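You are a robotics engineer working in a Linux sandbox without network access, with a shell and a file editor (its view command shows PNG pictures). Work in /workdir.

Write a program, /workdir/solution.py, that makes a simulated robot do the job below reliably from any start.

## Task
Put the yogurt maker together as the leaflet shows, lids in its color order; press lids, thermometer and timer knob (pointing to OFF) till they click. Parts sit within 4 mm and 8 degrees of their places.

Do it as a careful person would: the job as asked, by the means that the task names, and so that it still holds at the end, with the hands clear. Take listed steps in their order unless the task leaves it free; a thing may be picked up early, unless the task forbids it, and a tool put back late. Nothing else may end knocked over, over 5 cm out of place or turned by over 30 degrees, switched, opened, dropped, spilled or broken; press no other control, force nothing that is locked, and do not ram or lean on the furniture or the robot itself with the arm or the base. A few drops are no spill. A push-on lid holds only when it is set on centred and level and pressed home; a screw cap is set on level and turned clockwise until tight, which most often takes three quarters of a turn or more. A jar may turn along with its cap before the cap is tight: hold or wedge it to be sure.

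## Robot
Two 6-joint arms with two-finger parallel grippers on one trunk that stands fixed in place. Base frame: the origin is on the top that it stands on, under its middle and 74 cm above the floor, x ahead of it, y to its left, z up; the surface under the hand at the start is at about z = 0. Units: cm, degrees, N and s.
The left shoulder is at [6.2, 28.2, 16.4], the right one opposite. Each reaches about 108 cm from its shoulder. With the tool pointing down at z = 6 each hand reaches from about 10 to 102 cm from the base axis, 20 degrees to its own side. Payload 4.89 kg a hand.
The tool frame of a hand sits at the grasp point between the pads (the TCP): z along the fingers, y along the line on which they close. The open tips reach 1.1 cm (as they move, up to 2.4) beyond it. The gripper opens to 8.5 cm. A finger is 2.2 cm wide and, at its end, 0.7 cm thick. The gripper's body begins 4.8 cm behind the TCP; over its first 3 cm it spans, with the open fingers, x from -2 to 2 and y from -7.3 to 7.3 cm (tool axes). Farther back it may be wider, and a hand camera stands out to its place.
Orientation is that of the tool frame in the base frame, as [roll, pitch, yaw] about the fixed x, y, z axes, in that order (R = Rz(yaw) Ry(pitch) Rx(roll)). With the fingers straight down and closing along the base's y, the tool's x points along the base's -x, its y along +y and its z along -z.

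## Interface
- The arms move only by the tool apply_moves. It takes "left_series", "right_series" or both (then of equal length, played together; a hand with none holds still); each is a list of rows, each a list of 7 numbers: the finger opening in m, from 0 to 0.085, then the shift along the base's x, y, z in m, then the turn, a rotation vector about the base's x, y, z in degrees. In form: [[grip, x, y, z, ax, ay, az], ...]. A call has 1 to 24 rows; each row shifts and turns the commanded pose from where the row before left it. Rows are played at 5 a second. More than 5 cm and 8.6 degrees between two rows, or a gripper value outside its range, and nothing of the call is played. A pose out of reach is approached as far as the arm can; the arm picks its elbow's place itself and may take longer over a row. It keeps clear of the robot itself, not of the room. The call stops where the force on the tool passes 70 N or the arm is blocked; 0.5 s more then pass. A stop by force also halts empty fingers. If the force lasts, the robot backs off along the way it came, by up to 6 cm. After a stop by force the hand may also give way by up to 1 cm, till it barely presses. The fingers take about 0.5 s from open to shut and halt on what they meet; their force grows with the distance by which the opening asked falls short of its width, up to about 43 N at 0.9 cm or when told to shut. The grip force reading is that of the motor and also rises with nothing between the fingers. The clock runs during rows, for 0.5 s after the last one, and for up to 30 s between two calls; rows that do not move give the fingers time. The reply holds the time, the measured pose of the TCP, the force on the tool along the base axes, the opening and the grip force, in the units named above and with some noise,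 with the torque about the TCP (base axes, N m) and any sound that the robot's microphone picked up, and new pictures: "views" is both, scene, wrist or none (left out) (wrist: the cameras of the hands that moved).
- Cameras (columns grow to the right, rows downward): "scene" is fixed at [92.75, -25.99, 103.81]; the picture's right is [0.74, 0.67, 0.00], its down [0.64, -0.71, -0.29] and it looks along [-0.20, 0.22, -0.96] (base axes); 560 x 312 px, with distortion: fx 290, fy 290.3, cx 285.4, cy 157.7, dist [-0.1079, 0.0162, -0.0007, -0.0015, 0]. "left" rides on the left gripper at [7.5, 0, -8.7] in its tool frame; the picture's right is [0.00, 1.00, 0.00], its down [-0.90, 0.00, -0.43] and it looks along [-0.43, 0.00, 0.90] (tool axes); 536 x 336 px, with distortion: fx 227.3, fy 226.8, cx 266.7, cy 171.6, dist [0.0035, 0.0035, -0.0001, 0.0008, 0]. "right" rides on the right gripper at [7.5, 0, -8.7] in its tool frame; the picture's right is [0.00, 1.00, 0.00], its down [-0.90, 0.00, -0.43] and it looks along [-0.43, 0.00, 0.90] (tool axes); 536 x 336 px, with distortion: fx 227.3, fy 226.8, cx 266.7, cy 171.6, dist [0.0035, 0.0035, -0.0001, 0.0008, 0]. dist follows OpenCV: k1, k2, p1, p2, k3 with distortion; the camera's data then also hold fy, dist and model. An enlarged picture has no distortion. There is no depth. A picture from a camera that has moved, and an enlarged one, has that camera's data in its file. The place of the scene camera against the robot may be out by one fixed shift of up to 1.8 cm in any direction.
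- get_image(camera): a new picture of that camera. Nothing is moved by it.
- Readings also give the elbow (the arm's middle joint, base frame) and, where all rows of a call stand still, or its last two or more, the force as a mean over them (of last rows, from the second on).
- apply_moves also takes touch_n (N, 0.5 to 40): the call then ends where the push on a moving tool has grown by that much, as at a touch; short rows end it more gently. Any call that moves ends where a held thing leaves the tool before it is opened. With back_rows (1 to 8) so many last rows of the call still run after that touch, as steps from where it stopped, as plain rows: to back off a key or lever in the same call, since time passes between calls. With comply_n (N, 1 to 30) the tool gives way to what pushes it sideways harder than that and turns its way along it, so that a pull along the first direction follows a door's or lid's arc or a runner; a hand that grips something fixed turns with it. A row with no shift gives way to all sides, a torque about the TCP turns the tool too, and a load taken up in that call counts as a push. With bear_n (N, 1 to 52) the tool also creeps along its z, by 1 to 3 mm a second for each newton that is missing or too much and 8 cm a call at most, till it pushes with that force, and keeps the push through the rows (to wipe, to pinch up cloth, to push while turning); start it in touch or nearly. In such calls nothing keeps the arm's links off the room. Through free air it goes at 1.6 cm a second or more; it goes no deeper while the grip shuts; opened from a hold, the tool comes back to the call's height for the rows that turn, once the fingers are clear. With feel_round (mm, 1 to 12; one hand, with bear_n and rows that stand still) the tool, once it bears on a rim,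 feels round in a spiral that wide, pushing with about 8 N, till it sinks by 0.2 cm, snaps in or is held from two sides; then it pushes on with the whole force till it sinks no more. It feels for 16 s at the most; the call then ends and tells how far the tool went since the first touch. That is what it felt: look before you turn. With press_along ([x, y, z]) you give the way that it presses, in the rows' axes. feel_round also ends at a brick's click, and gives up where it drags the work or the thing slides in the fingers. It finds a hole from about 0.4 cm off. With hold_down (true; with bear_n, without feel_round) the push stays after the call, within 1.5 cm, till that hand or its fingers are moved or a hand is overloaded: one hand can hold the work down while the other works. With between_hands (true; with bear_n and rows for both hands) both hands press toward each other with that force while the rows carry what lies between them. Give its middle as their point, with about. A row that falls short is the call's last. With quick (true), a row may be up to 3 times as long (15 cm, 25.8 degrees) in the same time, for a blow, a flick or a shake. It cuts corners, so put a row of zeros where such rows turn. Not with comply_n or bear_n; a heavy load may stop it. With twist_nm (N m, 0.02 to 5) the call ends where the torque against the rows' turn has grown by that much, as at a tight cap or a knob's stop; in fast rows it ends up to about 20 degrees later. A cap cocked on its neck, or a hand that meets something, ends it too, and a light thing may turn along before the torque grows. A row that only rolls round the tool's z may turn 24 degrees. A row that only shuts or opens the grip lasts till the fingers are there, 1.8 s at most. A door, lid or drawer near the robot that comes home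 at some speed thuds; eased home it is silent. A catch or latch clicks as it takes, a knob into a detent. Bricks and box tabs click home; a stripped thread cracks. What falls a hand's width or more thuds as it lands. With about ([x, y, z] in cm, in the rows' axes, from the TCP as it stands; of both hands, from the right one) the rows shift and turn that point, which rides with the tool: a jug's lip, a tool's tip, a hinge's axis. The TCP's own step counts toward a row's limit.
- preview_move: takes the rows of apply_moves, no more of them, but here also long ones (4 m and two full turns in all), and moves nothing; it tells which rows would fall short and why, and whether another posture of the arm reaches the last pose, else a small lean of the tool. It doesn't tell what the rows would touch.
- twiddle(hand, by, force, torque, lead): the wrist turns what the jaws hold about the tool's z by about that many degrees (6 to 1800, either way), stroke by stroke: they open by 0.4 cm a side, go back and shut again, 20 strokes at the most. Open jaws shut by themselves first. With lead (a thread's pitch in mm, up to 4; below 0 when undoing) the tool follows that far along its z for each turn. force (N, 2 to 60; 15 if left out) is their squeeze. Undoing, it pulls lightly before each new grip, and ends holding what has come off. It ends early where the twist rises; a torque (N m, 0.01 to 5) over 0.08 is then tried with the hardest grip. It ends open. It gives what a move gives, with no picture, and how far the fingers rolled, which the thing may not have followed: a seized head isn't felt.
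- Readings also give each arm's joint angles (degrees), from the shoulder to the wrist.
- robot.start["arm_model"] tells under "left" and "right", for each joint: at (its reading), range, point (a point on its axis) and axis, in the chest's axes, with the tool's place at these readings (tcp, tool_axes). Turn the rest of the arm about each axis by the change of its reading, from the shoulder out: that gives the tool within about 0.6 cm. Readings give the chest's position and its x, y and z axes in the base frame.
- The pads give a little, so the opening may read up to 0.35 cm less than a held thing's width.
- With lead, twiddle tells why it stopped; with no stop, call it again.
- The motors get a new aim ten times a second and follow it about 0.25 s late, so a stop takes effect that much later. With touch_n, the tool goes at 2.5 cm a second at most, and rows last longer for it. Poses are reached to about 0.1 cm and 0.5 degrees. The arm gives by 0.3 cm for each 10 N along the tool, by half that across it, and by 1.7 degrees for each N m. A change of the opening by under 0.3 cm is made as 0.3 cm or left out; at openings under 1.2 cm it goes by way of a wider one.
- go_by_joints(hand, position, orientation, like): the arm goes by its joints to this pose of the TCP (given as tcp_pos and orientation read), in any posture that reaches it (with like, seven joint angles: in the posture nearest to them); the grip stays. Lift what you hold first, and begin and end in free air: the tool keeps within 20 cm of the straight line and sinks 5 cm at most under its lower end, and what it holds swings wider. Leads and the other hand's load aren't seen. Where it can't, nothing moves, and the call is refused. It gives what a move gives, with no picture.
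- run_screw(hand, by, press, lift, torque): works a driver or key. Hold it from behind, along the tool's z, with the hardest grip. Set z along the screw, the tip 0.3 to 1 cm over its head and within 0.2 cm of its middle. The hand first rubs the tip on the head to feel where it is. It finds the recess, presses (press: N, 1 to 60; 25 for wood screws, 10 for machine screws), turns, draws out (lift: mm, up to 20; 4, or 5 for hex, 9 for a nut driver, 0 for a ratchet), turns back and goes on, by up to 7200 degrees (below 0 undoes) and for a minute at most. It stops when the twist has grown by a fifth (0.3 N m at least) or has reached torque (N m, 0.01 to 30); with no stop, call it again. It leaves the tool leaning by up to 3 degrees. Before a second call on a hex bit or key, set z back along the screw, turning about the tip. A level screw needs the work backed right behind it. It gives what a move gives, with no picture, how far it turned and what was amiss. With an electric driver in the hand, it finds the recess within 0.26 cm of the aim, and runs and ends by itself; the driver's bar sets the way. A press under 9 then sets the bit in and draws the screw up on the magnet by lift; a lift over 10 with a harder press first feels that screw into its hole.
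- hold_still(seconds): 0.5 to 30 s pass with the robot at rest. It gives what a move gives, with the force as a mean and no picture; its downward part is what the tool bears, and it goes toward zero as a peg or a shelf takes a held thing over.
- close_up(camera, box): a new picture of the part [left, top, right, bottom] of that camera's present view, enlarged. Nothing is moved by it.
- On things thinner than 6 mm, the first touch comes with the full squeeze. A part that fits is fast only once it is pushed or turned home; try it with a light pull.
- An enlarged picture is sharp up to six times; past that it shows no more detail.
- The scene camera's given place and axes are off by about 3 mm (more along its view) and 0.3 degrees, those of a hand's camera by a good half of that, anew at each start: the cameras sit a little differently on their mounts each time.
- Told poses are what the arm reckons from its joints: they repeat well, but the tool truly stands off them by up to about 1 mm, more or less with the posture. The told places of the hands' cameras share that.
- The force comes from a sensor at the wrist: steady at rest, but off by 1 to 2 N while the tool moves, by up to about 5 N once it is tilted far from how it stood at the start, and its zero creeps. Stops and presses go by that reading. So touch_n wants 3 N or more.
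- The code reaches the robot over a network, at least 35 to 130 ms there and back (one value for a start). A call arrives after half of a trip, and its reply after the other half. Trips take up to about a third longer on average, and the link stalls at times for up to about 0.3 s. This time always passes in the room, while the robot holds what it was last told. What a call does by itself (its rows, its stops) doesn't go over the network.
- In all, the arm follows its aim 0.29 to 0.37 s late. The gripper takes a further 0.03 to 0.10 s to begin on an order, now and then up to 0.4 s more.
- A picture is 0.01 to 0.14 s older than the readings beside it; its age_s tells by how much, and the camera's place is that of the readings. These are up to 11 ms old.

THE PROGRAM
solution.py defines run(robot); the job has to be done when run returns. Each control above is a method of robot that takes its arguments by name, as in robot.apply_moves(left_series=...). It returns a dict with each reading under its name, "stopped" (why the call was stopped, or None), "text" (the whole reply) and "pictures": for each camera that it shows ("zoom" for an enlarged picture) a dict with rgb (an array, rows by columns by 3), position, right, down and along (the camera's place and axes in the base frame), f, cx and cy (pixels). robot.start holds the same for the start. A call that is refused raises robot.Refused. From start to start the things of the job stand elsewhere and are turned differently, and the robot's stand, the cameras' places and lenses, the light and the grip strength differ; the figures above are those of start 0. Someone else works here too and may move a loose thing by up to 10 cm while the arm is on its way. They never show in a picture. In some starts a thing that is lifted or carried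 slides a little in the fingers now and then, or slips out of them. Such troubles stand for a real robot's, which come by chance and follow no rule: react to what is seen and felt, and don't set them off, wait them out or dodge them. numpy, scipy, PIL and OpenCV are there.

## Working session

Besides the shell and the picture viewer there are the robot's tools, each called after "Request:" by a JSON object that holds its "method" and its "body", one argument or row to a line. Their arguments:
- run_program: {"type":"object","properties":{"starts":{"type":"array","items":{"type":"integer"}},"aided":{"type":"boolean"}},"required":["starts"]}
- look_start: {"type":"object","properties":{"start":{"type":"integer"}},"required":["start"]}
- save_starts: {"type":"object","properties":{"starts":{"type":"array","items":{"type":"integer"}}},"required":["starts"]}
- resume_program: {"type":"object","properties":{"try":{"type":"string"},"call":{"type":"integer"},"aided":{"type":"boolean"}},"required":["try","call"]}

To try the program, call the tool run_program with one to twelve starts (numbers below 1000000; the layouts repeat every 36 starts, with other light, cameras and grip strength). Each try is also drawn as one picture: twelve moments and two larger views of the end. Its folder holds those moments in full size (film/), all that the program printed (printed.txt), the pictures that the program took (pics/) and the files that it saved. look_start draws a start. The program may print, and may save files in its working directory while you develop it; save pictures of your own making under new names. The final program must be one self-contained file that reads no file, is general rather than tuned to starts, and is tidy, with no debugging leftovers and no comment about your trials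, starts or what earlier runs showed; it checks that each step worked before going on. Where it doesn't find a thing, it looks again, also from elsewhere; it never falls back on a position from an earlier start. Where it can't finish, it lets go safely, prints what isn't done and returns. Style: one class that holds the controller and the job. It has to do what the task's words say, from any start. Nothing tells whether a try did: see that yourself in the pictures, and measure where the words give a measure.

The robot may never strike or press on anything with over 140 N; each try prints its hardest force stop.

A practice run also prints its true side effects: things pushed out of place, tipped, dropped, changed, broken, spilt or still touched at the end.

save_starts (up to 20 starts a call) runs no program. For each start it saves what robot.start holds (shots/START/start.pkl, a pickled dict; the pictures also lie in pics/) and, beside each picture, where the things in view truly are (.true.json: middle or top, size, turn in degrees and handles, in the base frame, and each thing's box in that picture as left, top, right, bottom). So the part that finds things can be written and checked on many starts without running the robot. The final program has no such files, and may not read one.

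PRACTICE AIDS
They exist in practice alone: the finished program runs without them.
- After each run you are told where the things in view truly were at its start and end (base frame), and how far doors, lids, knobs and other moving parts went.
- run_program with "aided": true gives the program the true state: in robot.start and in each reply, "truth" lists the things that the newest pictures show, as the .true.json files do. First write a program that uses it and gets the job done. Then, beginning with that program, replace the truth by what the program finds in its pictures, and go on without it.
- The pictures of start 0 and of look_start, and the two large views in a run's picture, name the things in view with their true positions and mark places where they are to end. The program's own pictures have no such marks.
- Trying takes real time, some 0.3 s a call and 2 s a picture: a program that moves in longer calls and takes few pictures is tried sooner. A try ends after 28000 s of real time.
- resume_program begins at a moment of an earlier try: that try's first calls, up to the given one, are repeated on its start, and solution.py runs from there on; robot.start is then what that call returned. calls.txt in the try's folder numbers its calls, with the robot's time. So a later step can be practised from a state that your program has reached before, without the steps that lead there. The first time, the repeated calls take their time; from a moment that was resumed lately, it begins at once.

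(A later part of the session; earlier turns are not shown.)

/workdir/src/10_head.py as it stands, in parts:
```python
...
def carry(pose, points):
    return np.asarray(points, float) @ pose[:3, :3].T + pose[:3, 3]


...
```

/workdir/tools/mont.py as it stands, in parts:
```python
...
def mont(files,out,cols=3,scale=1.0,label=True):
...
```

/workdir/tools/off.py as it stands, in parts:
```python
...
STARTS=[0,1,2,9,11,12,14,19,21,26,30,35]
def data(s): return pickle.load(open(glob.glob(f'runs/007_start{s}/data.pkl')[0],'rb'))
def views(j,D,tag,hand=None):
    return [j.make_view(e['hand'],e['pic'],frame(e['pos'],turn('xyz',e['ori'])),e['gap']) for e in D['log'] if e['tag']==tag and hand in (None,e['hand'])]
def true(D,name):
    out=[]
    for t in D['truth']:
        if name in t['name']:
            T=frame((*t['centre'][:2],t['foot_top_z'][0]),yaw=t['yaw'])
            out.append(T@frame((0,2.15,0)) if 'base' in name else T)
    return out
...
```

```bash
cd /workdir && cat dev/hook.py dev/x0.py dev/x1.py tools/off.py tools/lg.py tools/t1.py tools/t3.py tools/t5.py tools/tune.py tools/mont.py; ls runs runs/011_start3 | head -100; ls shots
```

```text
# ---- development hooks
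import pickle
np.set_printoptions(precision=2, suppress=True, linewidth=200)
NAMES = {"base": "maker base", "rack": "jar rack", "jar": "yogurt jar", "cover": "clear cover", "thermometer": "thermometer",
         "red": "red jar lid", "yellow": "yellow jar lid", "blue": "blue jar lid", "knob": "knob"}
LOG = []
_Job = YogurtMakerJob
class YogurtMakerJob(_Job):
    def make_view(self, hand, picture, tool, gap):
        v = super().make_view(hand, picture, tool, gap); v.picture = picture; v.truth = getattr(self.robot, "truth_now", None); v.index = getattr(self.robot, "shots", 0); v.mount = self.mount[hand]
        return v
    def note(self, what, kind, views, fit):
        v = views[-1]; e = ""
        c = carry(fit.pose, {"base": (0, -2.15, 2.85), "rack": (0, 0, 2.3), "jar": (0, 0, 3.4), "cover": (0, 0, 3.85), "thermometer": (0, 0, -2.5), "knob": (0, 0, .8)}.get(kind, (0, 0, .62)))
        T = [t for t in (v.truth or []) if NAMES.get(kind, "?") in t["name"]]
        t = min(T, key=lambda t: np.linalg.norm(c - t["centre"])) if T else None
        if t: e = f"err {c - t['centre']} yaw {wrap(heading(fit.pose[:3, 0]) - t['yaw']):.1f} truetilt {t['tilt']}"
        print(f"  #{v.index} t={self.reply['time_s']} {what} {kind} at {fit.pose[:3, 3]} yaw {heading(fit.pose[:3, 0]):.1f} tilt {tilt(fit.pose):.1f} match {fit.match:.2f} seen {fit.seen:.2f} {e}")
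        LOG.append(dict(what=what, kind=kind, pose=fit.pose, match=fit.match, true=t, index=v.index,
                        views=[dict(hand=v.hand, picture=v.picture, tool=v.tool, gap=v.gap, free=np.packbits(v.free), pose=v.pose) for v in views]))
class Spy:
    def __init__(self, robot): self.r = robot; self.start = robot.start; self.Refused = robot.Refused; self.shots = 0; self.truth_now = None
    def __getattr__(self, name):
        f = getattr(self.r, name)
        def g(**k):
            r = f(**k)
            if r.get("pictures"): self.shots += 1; self.truth_now = r.get("truth")
            heard = [l for l in r["text"].split("\n") if any(w in l.lower() for w in ("sound", "heard", "snap", "click", "thud", "crack"))]
            if heard: print("  HEARD", r.get("time_s"), heard)
            if r.get("stopped") and "as much as was asked" not in r["stopped"]: print("  STOP", r.get("time_s"), r["stopped"])
            return r
        return g
def run(robot):
    try:
        YogurtMakerJob(Spy(robot)).run()
    finally:
        pickle.dump(LOG, open("log.pkl", "wb"))


def bare(robot, hand, grip):
    j = YogurtMakerJob.__new__(YogurtMakerJob)
    j.robot, j.reply, j.hand = Spy(robot), robot.start, hand
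    j.grip = {"left": 8.5, "right": 8.5}; j.grip[hand] = grip
    j.mount = {h: np.eye(4) for h in SIDE}; j.loose, j.fitted = [], []
    j.lens = {hand: j.make_view(hand, robot.get_image(camera=hand)["pictures"][hand], j.tool(), 8.5)}
    return j
def brief(j, tag=""):
    r, h = j.reply, j.hand
    extra = [l for l in r["text"].split("\n") if not l.startswith(("left_", "right_", "chest", "time_s", "right joints", "left joints", "stops so far"))]
    print(tag, r["time_s"], r[h + "_tcp_pos"], r[h + "_orientation"], "F", r[h + "_wrist_force"], "T", r[h + "_ft_torque"], "gap", r[h + "_finger_gap"], extra)
def run(robot):
    j = bare(robot, "right", 1.7)
    T = j.tool()
    j.go(lifted(T, 2) @ frame((-5, 0, 0)))
    robot.close_up(camera="right", box=[220, 60, 340, 160])
    j.go(T, exact=True)
    j.feel(lifted(T, -2)); brief(j, "touch")
    j.play([[0] * 6] * 3, bear_n=10, feel_round=3); brief(j, "feel")
    for f in (15, 20, 25, 30, 35, 40):
        j.play([[0] * 6] * 5, bear_n=f); brief(j, f)
    j.fingers(4)
    j.go(lifted(j.tool(), 4)); j.look(j.tool()[:3, 3] - 6 * UP, 8)
import sys,pickle,time,glob; sys.path.insert(0,'tools')
from mont import mont
src=open('src/10_head.py').read()+"class J:\n    def __init__(self): self.mount={'left':np.eye(4),'right':np.eye(4)}\n"+open('src/30_shapes.py').read()+open('src/40_sight.py').read()
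exec(src)
np.set_printoptions(precision=2,suppress=True,linewidth=200)
STARTS=[0,1,2,9,11,12,14,19,21,26,30,35]
def data(s): return pickle.load(open(glob.glob(f'runs/007_start{s}/data.pkl')[0],'rb'))
def views(j,D,tag,hand=None):
    return [j.make_view(e['hand'],e['pic'],frame(e['pos'],turn('xyz',e['ori'])),e['gap']) for e in D['log'] if e['tag']==tag and hand in (None,e['hand'])]
def true(D,name):
    out=[]
    for t in D['truth']:
        if name in t['name']:
            T=frame((*t['centre'][:2],t['foot_top_z'][0]),yaw=t['yaw'])
            out.append(T@frame((0,2.15,0)) if 'base' in name else T)
    return out
def err(a,b): return np.array([*(a[:3,3]-b[:3,3]),wrap(heading(a[:3,0])-heading(b[:3,0]))])
def draw(j,v,kind,pose,S=2,im=None,reach=0.12):
    if im is None:
        im=cv2.resize((v.rgb[:,:,::-1]*(0.6+0.4*v.free[...,None])).astype(np.uint8),None,fx=S,fy=S,interpolation=cv2.INTER_CUBIC)
    t=j.trace(v,kind,pose,reach); q=j.project(v,carry(pose,t.points))
    for p,tr,o,se in zip(q,t.trust,t.offset,t.seen):
        if se: cv2.circle(im,tuple(int(round(c)) for c in (p+.5)*S-.5),1,(0,255,0) if tr>.5 and abs(o)<max(1,.06*t.scale) else (255,0,255),-1)
    return im
def crop(j,v,pose,im,S=2,w=200):
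    c=(j.project(v,pose[:3,3])*S).astype(int); im=cv2.copyMakeBorder(im,w,w,w,w,0); c=np.clip(c,0,[im.shape[1]-2*w,im.shape[0]-2*w]); return im[c[1]:c[1]+2*w,c[0]:c[0]+2*w]
exec(open('tools/off.py').read())
def load(run): return pickle.load(open(f'runs/{run}/log.pkl','rb'))
def vw(j,d):
    v=j.make_view(d['hand'],d['picture'],d['tool'],d['gap']); v.pose=d['pose']; v.free=np.unpackbits(d['free'])[:v.free.size].reshape(v.free.shape); return v
def sheet(run,sel,out='v/a.png',cols=3,scale=0.6,S=2):
    j=J(); ims=[]
    for e in load(run) if isinstance(run,str) else sum((load(r) for r in run),[]):
        if sel(e):
            v=vw(j,e['views'][-1]); im=draw(j,v,e['kind'],e['pose'],S=S); cv2.putText(im,f"#{e['index']} {e['what']} {e['kind']} {e['match']:.2f}",(5,28),0,0.9,(0,255,255),2); ims.append(im)
    mont(ims,out,cols,scale); print(len(ims))
if __name__=='__main__' and len(sys.argv)>2:
    idx=[int(a) for a in sys.argv[2:]]; sheet(sys.argv[1],lambda e:e['index'] in idx)
exec(open('tools/off.py').read())
ims=[];CAL={}
for s in STARTS:
    D=data(s); j=J(); t0=time.time()
    sv=views(j,D,'survey')
    sc,T=j.search(sv,'base',[frame(yaw=a) for a in np.arange(0,360,3)],(57,0),22)[0]
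    tb=true(D,'base')[0]; o=f'{s} {sc:.2f} {err(T,tb)} {time.time()-t0:.1f}s'
    for h in ('right','left'):
        vs=views(j,D,'cal',h)+views(j,D,'survey',h)
        r=j.refine(vs,'base',T,(1,1,0,0,0,3),reaches=(0.8,0.8,0.5,0.5,0.3,0.15,0.1),mount=True)
        j.mount[h]=r.mount
        o+=f' | {err(r.pose,tb)[[0,1,3]]} m{r.match:.2f} {r.mount[:3,3]} {Rotation.from_matrix(r.mount[:3,:3]).as_rotvec(degrees=True)}'
        if s in (2,35) and h=='left': ims+=[draw(j,v,'base',r.pose)[:560,200:1000] for v in vs[:2]]
    CAL[s]=j.mount
    print(o,f'{time.time()-t0:.1f}s')
pickle.dump(CAL,open('v/cal.pkl','wb'))
mont(ims,'v/a.png',2)
exec(open('tools/off.py').read())
CAL=pickle.load(open('v/cal.pkl','rb'))
ims=[]
def near(T,L): return min(L,key=lambda t:apart(t,T))
for s in STARTS:
    D=data(s); j=J(); j.mount=CAL[s]; t0=time.time()
    o=f'{s}: '
    tv=views(j,D,'tray','left'); tr=true(D,'cover')[0]
    F=j.search(tv,'cover',[frame((0,0,TRAY_Z),yaw=a) for a in np.arange(0,360,2.5)],tr[:2,3]+(3,2),18,2); sc,T=F[0]
    v=views(j,D,'cover')
    r=j.refine(v,'cover',T,(1,1,0,0,0,3),reaches=(0.45,0.25,0.12)); e=err(r.pose,tr)
    o+=f'cover {sc:.2f}/{F[1][0]:.2f} {e} m{r.match:.2f} {time.time()-t0:.1f}s'
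    ims.append(crop(j,v[0],r.pose@frame((3.5,0,6)),draw(j,v[0],'cover',r.pose,S=3),S=3))
    for c in LABELS:
        tl=true(D,c+' jar lid')
        F=j.search(tv,c,[frame((0,0,TRAY_Z))],tr[:2,3]+(14,0),20,3)
        o+=f'\n   {c} '+' '.join(f'{sc:.2f}({apart(T,near(T,tl)):.1f})' for sc,T in F)
        if c=='red':
            v=views(j,D,'lid'); T=near(tl[0],[T for _,T in F]); r=j.refine(v,c,T,(1,1,0,0,0,0)); o+=f' {err(r.pose,tl[0])[:3]} m{r.match:.2f}'
            r=j.refine(v,c,T,(1,1,1,0,0,0)); o+=f' {err(r.pose,tl[0])[:3]} m{r.match:.2f}'
            ims.append(crop(j,v[0],r.pose,draw(j,v[0],c,r.pose)))
    th=[t for t in D['truth']+D['truth2'] if 'thermo' in t['name']][0]
    v=views(j,D,'thermo')
    F=j.search(v,'holder',[frame((0,0,TRAY_Z))],th['centre'],8,2)
    r=j.refine(v,'holder',F[0][1],(1,1,1,0,0,0),reaches=(0.3,0.15,0.1))
    o+=f'\n   holder {F[0][0]:.2f}/{F[1][0]:.2f} {r.pose[:3,3]} m{r.match:.2f}'
    lying=[frame((0,0,TRAY_Z+HEAD_R),turn('z',a)@turn('y',90)) for a in np.arange(0,360,6)]
    F=j.search(v,'thermometer',lying,th['centre'],8,2)
    r2=j.refine(v,'thermometer',F[0][1],(1,1,.3,5,5,10),reaches=(0.3,0.15,0.1))
    c=carry(r2.pose,(0,0,-2.5))
    o+=f' thermo {F[0][0]:.2f}/{F[1][0]:.2f} {c-th["centre"]} tilt {tilt(r2.pose):.0f} m{r2.match:.2f} {time.time()-t0:.1f}s'
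    im=draw(j,v[1],'holder',r.pose); ims.append(crop(j,v[1],r2.pose,draw(j,v[1],'thermometer',r2.pose,im=im)))
    print(o)
mont(ims,'v/a.png',6,0.8)
exec(open('tools/lg.py').read().split("if __name__")[0]); exec(open('tools/tune.py').read())
j=J()
def fresh(d):
    v=j.make_view(d['hand'],d['picture'],d['tool'],d['gap']); v.pose=d['pose']; return v
L=load('011_start3')+load('011_start4')
H={'jar':3.4,'cover':3.85,'thermometer':-2.5}
def tp(e):
    t=e['true']; return frame((*t['centre'][:2],t['foot_top_z'][0] if e['kind']!='thermometer' else t['foot_top_z'][1]),yaw=t['yaw'])
S=[[[fresh(e['views'][0])],e['kind'],tp(e),(1,1,0,0,0,0),e] for e in L if e['kind'] in LABELS and e['what'] in('measure','in hand')]
def report(S):
    for k,(vs,kind,T,fr,e) in enumerate(S):
        T=tp(e); r=j.refine(vs,kind,T,(0.3,0.3,0,0,0,3)); r2=j.refine(vs,kind,T,(0.3,0.1,0.5,1,5,3),vs[0].tool[:3,:3])
        if k<12 or kind not in LABELS: print(e['index'],e['what'],kind,(r.pose[:3,3]-T[:3,3])@vs[0].tool[:3,:3],f'm{r.match:.2f} s{r.seen:.2f} free',(r2.pose[:3,3]-T[:3,3])@vs[0].tool[:3,:3],f'tilt {tilt(r2.pose):.1f} m{r2.match:.2f} yaw {err(r2.pose,T)[3]:.1f}')
S4=[s[:4] for s in S]
tune(j,S4,['LID_R','LID_H','LID_0','FACE_R','FACE_H'],0,4)
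report(S)
S=[[[fresh(e['views'][0])],'dial',tp(e),(1,1,0,0,0,3),e] for e in L if e['kind']=='thermometer' and e['what'] in('measure','in hand') and e['true']['tilt']<5]
tune(j,[s[:4] for s in S],['HUB_H','TICK_0','TICK_1','TICK_W'],0,3); report(S)
S=[[[fresh(e['views'][0])],e['kind'],tp(e),(1,1,0,0,0,3),e] for e in L if e['kind'] in('jar','cover') and e['what'] in('in hand',)]
report(S)
def tune(j,S,names,axes_free,iters=4,prior=3.0,reach=0.15):
    """S: list of [views,kind,pose,freedom]"""
    G=globals(); N=len(names)
    def dT(x): return frame(x[:3],Rotation.from_rotvec(x[3:],degrees=True).as_matrix())
    for it in range(iters):
        H=np.zeros((N,N)); g=np.zeros(N); M=[]
        for rec in S:
            vs,kind,T,fr=rec
            r=j.refine(vs,kind,T,fr,reaches=(0.3,0.15,0.1)); rec[2]=T=r.pose; M.append(r.match)
            rows=[];res=[]
            for v in vs:
                t=j.trace(v,kind,T,reach); eye=carry(np.linalg.inv(T),v.pose[:3,3])
                def f(T_,pts): return np.sum((j.project(v,carry(T_,pts))-t.found)*t.across,1)
                e=f(T,t.points); w=t.trust/np.sqrt(1+(e/0.6)**2); Jc=[]
                for k in names:
                    G[k]+=1e-5; pts=j.outline(kind,eye)[0]; G[k]-=1e-5
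                    Jc.append((f(T,pts)-e)/1e-5 if len(pts)==len(e) else 0*e)
                for k in np.nonzero(fr)[0]:
                    x=np.eye(6)[k]*1e-3; T2=frame(T[:3,3]+x[:3],dT(x)[:3,:3]@T[:3,:3]); Jc.append((f(T2,t.points)-e)/1e-3)
                Jc=np.array(Jc).T; Jc[np.abs(Jc)>300]=0
                rows.append(Jc*w[:,None]); res.append(e*w)
            Jm=np.concatenate(rows); e=np.concatenate(res); B=Jm[:,N:]; Q=Jm[:,:N]-B@np.linalg.lstsq(B,Jm[:,:N],rcond=None)[0]
            H+=Q.T@Q; g+=Q.T@e
        d=-np.linalg.solve(H+np.eye(N)*prior**2*len(S),g)
        for k,x in zip(names,d): G[k]+=float(x)
        print({k:round(G[k],3) for k in names},f'match {np.mean(M):.2f}')
import sys, cv2, numpy as np
def mont(files,out,cols=3,scale=1.0,label=True):
    ims=[]
    for f in files:
        im=cv2.imread(f) if isinstance(f,str) else f
        im=cv2.resize(im,None,fx=scale,fy=scale,interpolation=cv2.INTER_CUBIC) if scale!=1 else im.copy()
        if label and isinstance(f,str):
            t='/'.join(f.split('/')[-3:]).replace('/pics','')
            cv2.putText(im,t,(3,12),0,0.4,(0,0,0),3);cv2.putText(im,t,(3,12),0,0.4,(0,255,255),1)
        ims.append(im)
    h=max(i.shape[0] for i in ims);w=max(i.shape[1] for i in ims)
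    rows=(len(ims)+cols-1)//cols
    M=np.zeros((rows*h,cols*w,3),np.uint8)
    for k,i in enumerate(ims):
        M[(k//cols)*h:(k//cols)*h+i.shape[0],(k%cols)*w:(k%cols)*w+i.shape[1]]=i
    cv2.imwrite(out,M)
if __name__=='__main__':
    mont(sys.argv[4:],sys.argv[1],int(sys.argv[2]),float(sys.argv[3]))
runs:
002_start1
004_start1
005_start10
006_start10
007_start0
007_start1
007_start11
007_start12
007_start14
007_start19
007_start2
007_start21
007_start26
007_start30
007_start35
007_start9
008_start3
009_start3
010_start3
011_start3
011_start4

runs/011_start3:
calls.txt
film
film.png
log.pkl
pics
printed.txt
solution.py
0
1
10
11
12
13
14
15
16
17
19
2
20
21
22
23
24
25
26
27
28
29
3
30
31
32
33
34
35
36
37
4
5
53
54
6
7
8
9
```

View /workdir/start0/pics/000_scene.png

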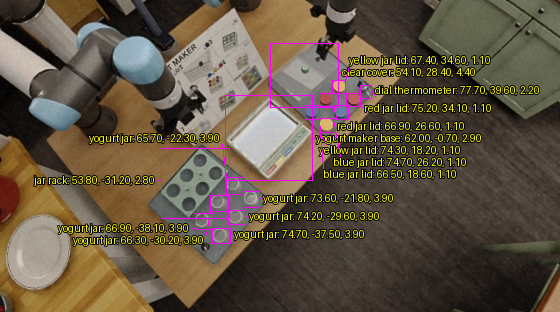

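```bash
cd /workdir && ls v | head -80; ls runs/002_start1/pics runs/004_start1/pics runs/005_start10/pics runs/007_start0/pics; cat dev/s3.py; cat shots/0/pics/000_scene.true.json | head -c 2500; cat runs/011_start3/printed.txt | tail -40
```

```text
a.png
b.png
cal.pkl
cal10.pkl
sol_011.py
runs/002_start1/pics:
000_left.json
000_left.png
000_right.json
000_right.png
000_scene.json
000_scene.png

runs/004_start1/pics:
000_left.json
000_left.png
000_right.json
000_right.png
000_scene.json
000_scene.png
001_zoom.json
001_zoom.png
002_zoom.json
002_zoom.png
003_zoom.json
003_zoom.png
004_zoom.json
004_zoom.png
005_zoom.json
005_zoom.png
006_zoom.json
006_zoom.png
007_zoom.json
007_zoom.png
008_zoom.json
008_zoom.png

runs/005_start10/pics:
000_left.json
000_left.png
000_right.json
000_right.png
000_scene.json
000_scene.png
003_right.json
003_right.png
004_zoom.json
004_zoom.png
007_right.json
007_right.png
008_zoom.json
008_zoom.png
010_right.json
010_right.png
011_zoom.json
011_zoom.png
015_right.json
015_right.png
017_zoom.json
017_zoom.png
020_zoom.json
020_zoom.png
022_zoom.json
022_zoom.png
025_zoom.json
025_zoom.png
028_left.json
028_left.png
031_zoom.json
031_zoom.png
033_zoom.json
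033_zoom.png
036_zoom.json
036_zoom.png
038_zoom.json
038_zoom.png
041_left.json
041_left.png
043_left.json
043_left.png
045_left.json
045_left.png
048_left.json
048_left.png

runs/007_start0/pics:
000_left.json
000_left.png
000_right.json
000_right.png
000_scene.json
000_scene.png
003_right.json
003_right.png
004_left.json
004_left.png
007_right.json
007_right.png
009_right.json
009_right.png
013_right.json
013_right.png
016_right.json
016_right.png
018_right.json
018_right.png
020_zoom.json
020_zoom.png
023_zoom.json
023_zoom.png
026_left.json
026_left.png
029_left.json
029_left.png
033_left.json
033_left.png
036_left.json
036_left.png
040_left.json
040_left.png
042_left.json
042_left.png
044_zoom.json
044_zoom.png
045_left.json
045_left.png
046_scene.json
046_scene.png
048_zoom.json
048_zoom.png
051_zoom.json
051_zoom.png
055_zoom.json
055_zoom.png
import pickle
def run(robot):
    d=D(robot); S=robot.start; log=[]
    def snap(h,tag,z=None,cy=168):
        r=d.pic(h) if z is None else d.zoom(h,z,cy=cy)
        p=r['pictures'][h if z is None else 'zoom']
        log.append(dict(tag=tag,hand=h,pic=p,pos=d.last[h+'_tcp_pos'],ori=d.last[h+'_orientation'],gap=d.last[h+'_finger_gap']))
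    T=S['truth']
    b=np.array(things(S,'base')[0]['centre']); rk=np.array(things(S,'rack')[0]['centre']); cv=np.array(things(S,'cover')[0]['centre'])
    jars=[np.array(t['centre']) for t in T if t['name']=='yogurt jar']; lids=[np.array(t['centre']) for t in things(S,'lid')]
    d.move('left',[52,30,36],down(0)); d.move('right',[52,-30,36],down(0)); snap('right','survey'); snap('left','survey')
    h='right'
    for yaw in (0,110,0,-110):
        d.move(h,[b[0],b[1],21],down(yaw),hold=1)
        if yaw or log[-1]['tag']!='cal': snap(h,'cal')
    d.move(h,[rk[0]+8,rk[1]-2,34],down(0),hold=1); snap(h,'tray')
    d.move(h,[rk[0],rk[1],22],down(0),hold=1); snap(h,'rack')
    d.move(h,[*jars[2][:2],17],down(0),hold=1); snap(h,'jar',2,150)
    d.move(h,[jars[0][0]-2.4,jars[0][1]-6.7,14],down(60),hold=1); snap(h,'knob',2,150)
    d.move(h,[52,-30,36],down(0))
    h='left'
    for yaw in (0,110,0,-110):
        d.move(h,[b[0],b[1],21],down(yaw),hold=1)
        if yaw or log[-1]['tag']!='cal' or log[-1]['hand']!=h: snap(h,'cal')
    d.move(h,[b[0]-4,b[1]+8,28],down(-160),hold=1); snap(h,'leaflet'); 
    d.move(h,[cv[0]+8,cv[1],34],down(-80)); d.move(h,R=down(0),hold=1); snap(h,'tray')
    d.move(h,[cv[0],cv[1],22],down(0),hold=1); snap(h,'cover')
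    d.move(h,[*lids[0][:2],13],down(0),hold=1); snap(h,'lid',2,150)
    th=things(d.pic(h),'thermo') or things(S,'thermo'); T2=d.r.get_image(camera='scene')['truth']; th=np.array(th[0]['centre'])
    for yaw in (0,-110,0,110):
        d.move(h,[*th[:2],16],down(yaw),hold=1)
        if yaw or log[-1]['tag']!='thermo': snap(h,'thermo',2.2,150)
    pickle.dump(dict(log=log,truth=T,truth2=T2),open('data.pkl','wb'))
{"time_s": 0.0, "things": [{"name": "yogurt maker base", "centre": [62.0, -0.7, 2.9], "size": [24.0, 21.3, 5.7], "yaw": 91.0, "tilt": 0, "foot_top_z": [0.0, 5.7], "box": [225, 95, 312, 180]}, {"name": "jar rack", "centre": [53.8, -31.2, 2.8], "size": [21.2, 14.2, 4.6], "yaw": 94.0, "tilt": 0, "foot_top_z": [0.5, 5.1], "box": [161, 148, 229, 218]}, {"name": "yogurt jar", "centre": [74.7, -37.5, 3.9], "size": [4.8, 4.8, 6.8], "yaw": 94.0, "tilt": 0, "foot_top_z": [0.5, 7.3], "box": [212, 228, 230, 243]}, {"name": "yogurt jar", "centre": [66.9, -38.1, 3.9], "size": [4.8, 4.8, 6.8], "yaw": 94.0, "tilt": 0, "foot_top_z": [0.5, 7.3], "box": [195, 213, 213, 229]}, {"name": "yogurt jar", "centre": [74.2, -29.6, 3.9], "size": [4.8, 4.8, 6.8], "yaw": 94.0, "tilt": 0, "foot_top_z": [0.5, 7.3], "box": [228, 210, 245, 224]}, {"name": "yogurt jar", "centre": [66.3, -30.2, 3.9], "size": [4.8, 4.8, 6.8], "yaw": 94.0, "tilt": 0, "foot_top_z": [0.5, 7.3], "box": [210, 195, 228, 211]}, {"name": "yogurt jar", "centre": [73.6, -21.8, 3.9], "size": [4.8, 4.8, 6.8], "yaw": 94.0, "tilt": 0, "foot_top_z": [0.5, 7.3], "box": [243, 191, 259, 207]}, {"name": "yogurt jar", "centre": [65.7, -22.3, 3.9], "size": [4.8, 4.8, 6.8], "yaw": 94.0, "tilt": 0, "foot_top_z": [0.5, 7.3], "box": [226, 177, 243, 194]}, {"name": "clear cover", "centre": [54.1, 28.4, 4.4], "size": [22.8, 15.8, 7.7], "yaw": 87.0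, "tilt": 0, "foot_top_z": [0.5, 8.2], "box": [270, 43, 338, 107]}, {"name": "red jar lid", "centre": [66.9, 26.6, 1.1], "size": [5.3, 5.3, 1.2], "yaw": 87.0, "tilt": 0, "foot_top_z": [0.5, 1.8], "box": [319, 93, 333, 106]}, {"name": "red jar lid", "centre": [75.2, 34.1, 1.1], "size": [5.3, 5.3, 1.2], "yaw": 87.0, "tilt": 0, "foot_top_z": [0.5, 1.8], "box": [346, 93, 360, 106]}, {"name": "yellow jar lid", "centre": [74.3, 18.2, 1.1], "size": [5.3, 5.3, 1.2], "yaw": 87.0, "tilt": 0, "foot_top_z": [0.5, 1.8], "box": [319, 118, 333, 132]}, {"name": "yellow jar lid", "centre": [67.4, 34.6, 1.1], "size": [5.3, 5.3, 1.2], "yaw": 87.0, "tilt": 0, "foot_top_z": [0.5, 1.8], "box": [332, 80, 345, 93]}, {"name": "blue jar lid", "centre": [74.7, 26.2, 1.1], "size": [5.3, 5.3, 1.2], "yaw": 87.0, "tilt": 0, "foot_top_z": [0.5, 1.8], "box": [333, 105, 348, 119]}, {"name": "blue jar lid", "centre": [66.5, 18.6, 1.1], "size": [5.3, 5.3, 1.2], "yaw": 87.0, "tilt": 0, "foot_top_z": [0.5, 1.8], "box": [305, 105, 319, 119]}, {"name": "dial thermometer", "centre": [77.7, 39.6, 2.2], "size": [3.4, 3.4, 5.0], "yaw": -  #98 t=634.9 measure cover at [39.   21.97  0.5 ] yaw 90.8 tilt 0.0 match 0.87 seen 1.00 err [ 0.    0.07 -0.05] yaw -0.2 truetilt 0
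  #99 t=639.5 measure cover at [39.01 21.96  0.5 ] yaw 90.7 tilt 0.0 match 0.89 seen 1.00 err [ 0.01  0.06 -0.05] yaw -0.3 truetilt 0
grasp cover yaws -89 -90 left -0.01 gap 2.99 48.9
  #100 t=644.0 measure cover at [39.01 21.98  0.5 ] yaw 90.8 tilt 0.0 match 1.00 seen 0.57 err [ 0.01  0.08 -0.05] yaw -0.2 truetilt 0
  #101 t=649.3 in hand cover at [ 47.38 -10.56  13.43] yaw 89.9 tilt 0.1 match 0.91 seen 0.59 err [-0.03  0.04 -0.02] yaw -0.1 truetilt 0
held [ 0.02 -0.05  8.35] -> [ 0.01 -0.07  8.35] [-0.    0.    0.26] gap 2.99
  #102 t=649.3 measure base at [47.39 -6.91  0.  ] yaw 90.3 tilt 0.0 match 0.65 seen 0.67 err [-0.06  0.1  -0.05] yaw 0.3 truetilt 0
put cover left 0.01 [0.5, -0.4, -2.3] [0.07, 0.07, 0.02]
  #103 t=661.7 measure cover at [47.55 -6.89  5.  ] yaw 90.8 tilt 0.0 match 0.74 seen 1.00 err [ 0.05  0.11 -0.05] yaw 0.8 truetilt 0
placed cover [ 0.02 -0.16  0.  ] snapped False
  #104 t=665.7 measure thermometer at [56.83 35.96  5.9 ] yaw 0.0 tilt 0.0 match 0.49 seen 1.00 err [-0.07  0.06  0.  ] yaw -91.0 truetilt 0
TROUBLE the thermometer is not where it was
  #106 t=674.3 survey 0.78 thermometer at [56.89 36.09  5.9 ] yaw 0.0 tilt 0.0 match 0.00 seen 0.00 err [-0.01  0.19  0.  ] yaw -91.0 truetilt 0
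  #106 t=674.3 survey 0.46 holder at [54.89 36.46  0.5 ] yaw 0.0 tilt 0.0 match 0.00 seen 0.00 
  #107 t=687.1 measure thermometer at [56.83 35.95  5.9 ] yaw 0.0 tilt 0.0 match 0.50 seen 1.00 err [-0.07  0.05  0.  ] yaw -91.0 truetilt 0
TROUBLE the thermometer is not where it was
  #109 t=695.6 survey 0.78 thermometer at [56.89 36.09  5.9 ] yaw 0.0 tilt 0.0 match 0.00 seen 0.00 err [-0.01  0.19  0.  ] yaw -91.0 truetilt 0
  #109 t=695.6 survey 0.49 holder at [55.89 34.21  0.5 ] yaw 0.0 tilt 0.0 match 0.00 seen 0.00 
  #110 t=708.2 measure thermometer at [56.84 35.96  5.9 ] yaw 0.0 tilt 0.0 match 0.50 seen 1.00 err [-0.06  0.06  0.  ] yaw -91.0 truetilt 0
TROUBLE the thermometer is not where it was
  #112 t=716.8 survey 0.78 thermometer at [56.89 36.09  5.9 ] yaw 0.0 tilt 0.0 match 0.00 seen 0.00 err [-0.01  0.19  0.  ] yaw -91.0 truetilt 0
  #112 t=716.8 survey 0.51 holder at [55.89 34.21  0.5 ] yaw 0.0 tilt 0.0 match 0.00 seen 0.00 
  #113 t=732.8 measure thermometer at [56.83 35.92  5.9 ] yaw 0.0 tilt 0.0 match 0.37 seen 1.00 err [-0.07  0.02  0.  ] yaw -91.0 truetilt 0
TROUBLE the thermometer is not where it was
  #115 t=743.0 survey 0.78 thermometer at [56.89 36.09  5.9 ] yaw 0.0 tilt 0.0 match 0.00 seen 0.00 err [-0.01  0.19  0.  ] yaw -91.0 truetilt 0
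  #115 t=743.0 survey 0.45 holder at [55.89 34.09  0.5 ] yaw 0.0 tilt 0.0 match 0.00 seen 0.00 
Traceback (most recent call last):
  File "solution.py", line 888, in run
    YogurtMakerJob(Spy(robot)).run()
    ~~~~~~~~~~~~~~~~~~~~~~~~~~~~~~^^
  File "solution.py", line 847, in run
    self.fit("thermometer", cover, frame((GROMMET_X, 0, GROMMET_H + HEAD_H)), STEM_L)
    ~~~~~~~~^^^^^^^^^^^^^^^^^^^^^^^^^^^^^^^^^^^^^^^^^^^^^^^^^^^^^^^^^^^^^^^^^^^^^^^^^
  File "solution.py", line 836, in fit
    raise RuntimeError("gave up on " + kind)
RuntimeError: gave up on thermometer
```

```bash
cd /workdir && python3 tools/mont.py v/a.png 3 1.2 runs/004_start1/pics/00[1-6]_zoom.png && python3 tools/mont.py v/b.png 3 1.1 runs/007_start{0,1,2,9,12,35}/pics/04[0-2]_left.png 2>&1 | tail -1; ls runs/007_start*/pics | grep -c png
```

```text
288
```

View /workdir/v/a.png

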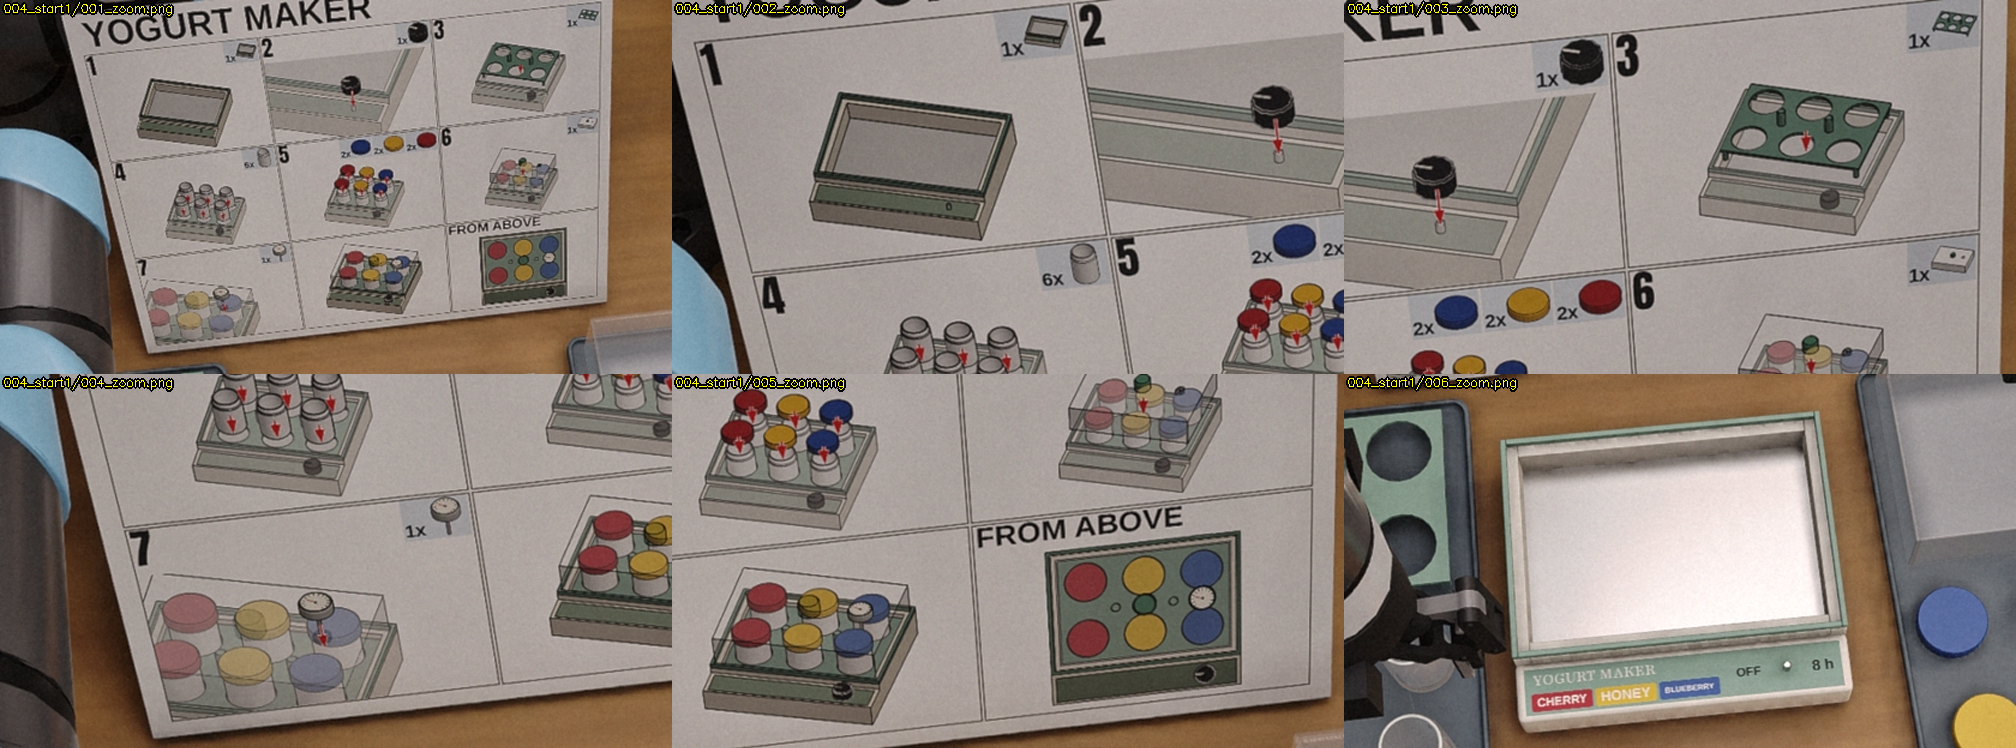

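```bash
cd /workdir && cat > tools/t6.py <<'E'
exec(open('tools/off.py').read())
ims=[]
for s in STARTS:
    D=data(s); j=J()
    v=views(j,D,'leaflet')[0]
    im=v.rgb[:,:,::-1].astype(np.uint8).copy(); cv2.putText(im,str(s),(5,20),0,0.7,(0,255,255),2); ims.append(im)
mont(ims,'v/a.png',4,0.95)
E
python3 tools/t6.py
```

```text
(no output)
```

View /workdir/v/a.png

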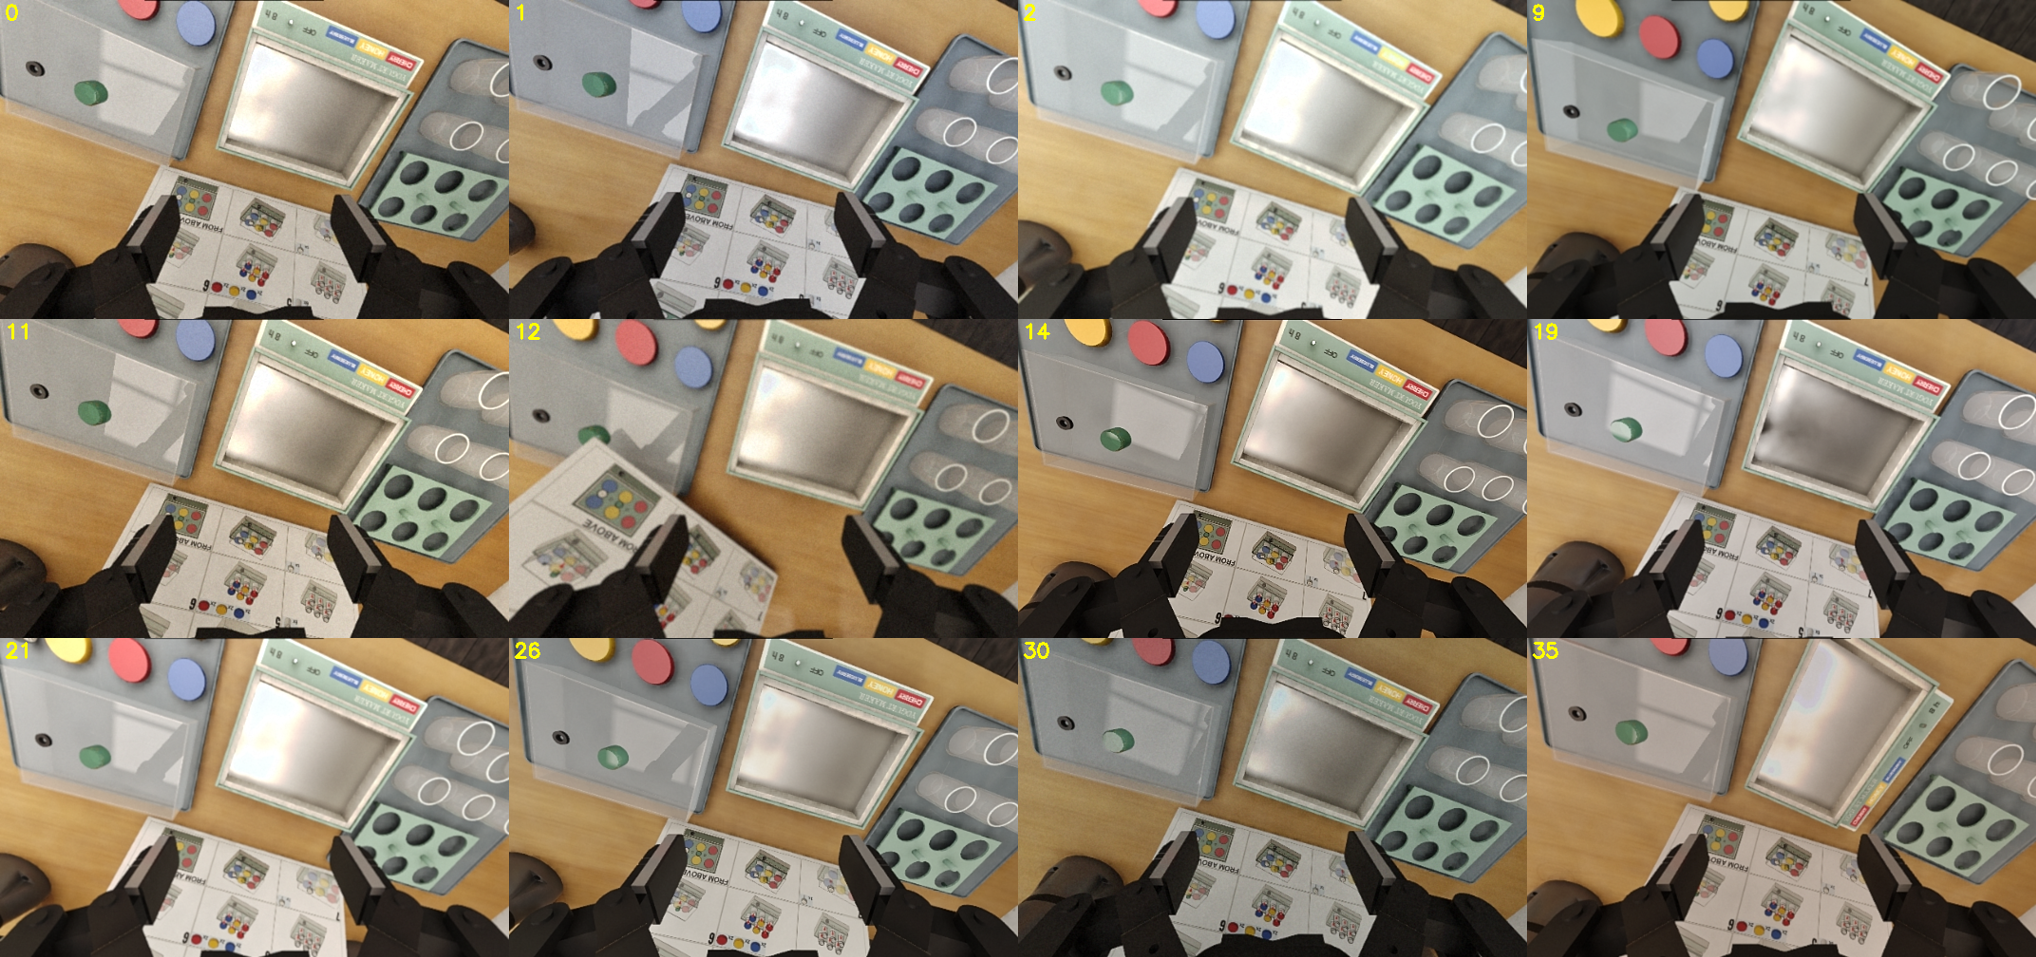

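```bash
cd /workdir && cat > tools/t6.py <<'E'
exec(open('tools/off.py').read())
ims=[]
for s in STARTS:
    D=data(s); j=J()
    v=views(j,D,'thermo')[0]
    im=v.rgb[:,:,::-1].astype(np.uint8).copy(); cv2.putText(im,str(s),(5,20),0,0.7,(0,255,255),2); ims.append(im)
    th=[t for t in D['truth']+D['truth2'] if 'thermo' in t['name']][0]; b=true(D,'base')[0]; cv=true(D,'cover')[0]
    print(s,th['centre'],th['tilt'],th['yaw'],th['foot_top_z'],'base',b[:2,3],'in cover frame',carry(np.linalg.inv(cv),th['centre']))
mont(ims,'v/a.png',4,0.95)
E
python3 tools/t6.py; python3 tools/lg.py 011_start4 104 105 106 107 108 109 110 111 112; cp v/a.png v/b.png; python3 tools/t6.py >/dev/null; tail -22 runs/011_start4/printed.txt
```

```text
0 [77.7, 39.6, 2.2] 90 -92.0 [0.5, 3.9] base [59.85 -0.74] in cover frame [ 12.42 -22.98   1.7 ]
1 [58.2, 31.8, 2.2] 90 -139.0 [0.5, 3.9] base [ 49.65 -10.46] in cover frame [ 13.2 -13.3   1.7]
2 [68.5, 36.4, 2.2] 90 107.0 [0.5, 3.9] base [55.36 -5.55] in cover frame [ 13.37 -18.84   1.7 ]
9 [64.7, 46.2, 2.2] 90 -157.0 [0.5, 3.9] base [55.16  3.82] in cover frame [ 14.2 -20.4   1.7]
11 [62.2, 34.5, 2.2] 90 -87.0 [0.5, 3.9] base [54.95 -6.52] in cover frame [ 12.5 -12.9   1.7]
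12 [74.9, 30.9, 2.2] 90 154.0 [0.5, 3.9] base [ 63.75 -12.01] in cover frame [ 13.81 -20.13   1.7 ]
14 [63.3, 47.3, 2.2] 90 -143.0 [0.5, 3.9] base [58.35  4.51] in cover frame [ 13.64 -14.93   1.7 ]
19 [67.9, 45.0, 2.2] 90 -74.0 [0.5, 3.9] base [51.85  4.  ] in cover frame [ 13.  -23.6   1.7]
21 [55.9, 36.6, 2.2] 90 161.0 [0.5, 3.9] base [53.85 -6.56] in cover frame [ 13.79 -12.04   1.7 ]
26 [68.1, 34.5, 2.2] 90 -90.0 [0.5, 3.9] base [53.15 -5.41] in cover frame [ 12.5 -23.8   1.7]
30 [58.1, 47.0, 2.2] 90 -96.0 [0.5, 3.9] base [50.65  5.04] in cover frame [ 12.84 -14.79   1.7 ]
35 [75.9, 46.3, 3.0] 144 165.0 [-0.4, 6.3] base [62.32  1.04] in cover frame [ 18.74 -21.97   2.5 ]
10
  #105 t=634.0 in hand cover at [ 48.16 -14.39  13.47] yaw 81.2 tilt 0.4 match 0.93 seen 0.57 err [0.04 0.1  0.02] yaw 0.2 truetilt 0
held [ 0.07 -0.01  8.33] -> [ 0.04 -0.    8.33] [ 0.   -0.   -0.18] gap 3.01
  #106 t=634.0 measure base at [ 48.57 -10.89   0.  ] yaw 81.1 tilt 0.0 match 0.65 seen 0.67 err [-0.   -0.03 -0.05] yaw 0.1 truetilt 0
put cover left 0.02 [0.5, -0.8, -1.9] [0.15, 0.0, 0.0]
  #107 t=643.8 measure cover at [ 48.7  -10.92   5.  ] yaw 81.9 tilt 0.0 match 0.69 seen 1.00 err [ 0.1   0.08 -0.05] yaw 0.9 truetilt 0
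placed cover [-0.01 -0.13  0.  ] snapped False
  #108 t=648.2 measure thermometer at [62.31 30.78  5.9 ] yaw 0.0 tilt 0.0 match 0.53 seen 1.00 err [ 0.01 -0.02  0.  ] yaw -90.0 truetilt 0
  #109 t=649.7 measure thermometer at [62.28 30.79  5.9 ] yaw 0.0 tilt 0.0 match 0.58 seen 1.00 err [-0.02 -0.01  0.  ] yaw -90.0 truetilt 0
grasp thermometer yaws 0 82 left 0.04 gap 3.41 36.7
  #110 t=653.8 measure thermometer at [62.31 30.78  5.9 ] yaw 0.0 tilt 0.0 match 0.54 seen 0.40 err [ 0.01 -0.02  0.  ] yaw -90.0 truetilt 0
  #111 t=659.5 in hand thermometer at [50.16 -0.38 19.99] yaw 81.7 tilt 0.0 match 0.63 seen 0.42 err [ 0.06  0.02 -0.01] yaw -90.3 truetilt 0
  #111 t=659.5 SLID thermometer at [50.13 -0.65 19.7 ] yaw 81.6 tilt 27.5 match 1.00 seen 0.35 err [ 0.19  0.89 -0.01] yaw -90.4 truetilt 0
held [ 0.01 -0.03  1.26] -> [ 0.33 -0.05  1.55] [ -0.07 -27.54   0.  ] gap 3.41
  #112 t=659.5 measure cover at [ 48.62 -10.98   5.  ] yaw 80.7 tilt 0.0 match 0.86 seen 0.79 err [ 0.02  0.02 -0.05] yaw -0.3 truetilt 0
put thermometer left 2.63 [0.4, -0.7, 1.7] [0.01, 0.03, -0.01]
  STOP 673.1 stopped in row 3 (left hand): it sank and bears again, or is held from two sides; the commanded pose is now the measured one
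felt [-0.06 -0.99  0.96]
push 3 -0.01 [-3.9, 0.8, 15.0] False
tips touch 1.12
push 13 -2.77 [0.0, -0.7, 0.6] False
  #113 t=707.2 measure thermometer at [49.78 -3.87 12.2 ] yaw 80.7 tilt 0.0 match 0.00 seen 0.00 err [-1.32  4.43 -1.8 ] yaw -121.3 truetilt 68
placed thermometer [0. 0. 0.] snapped False
```

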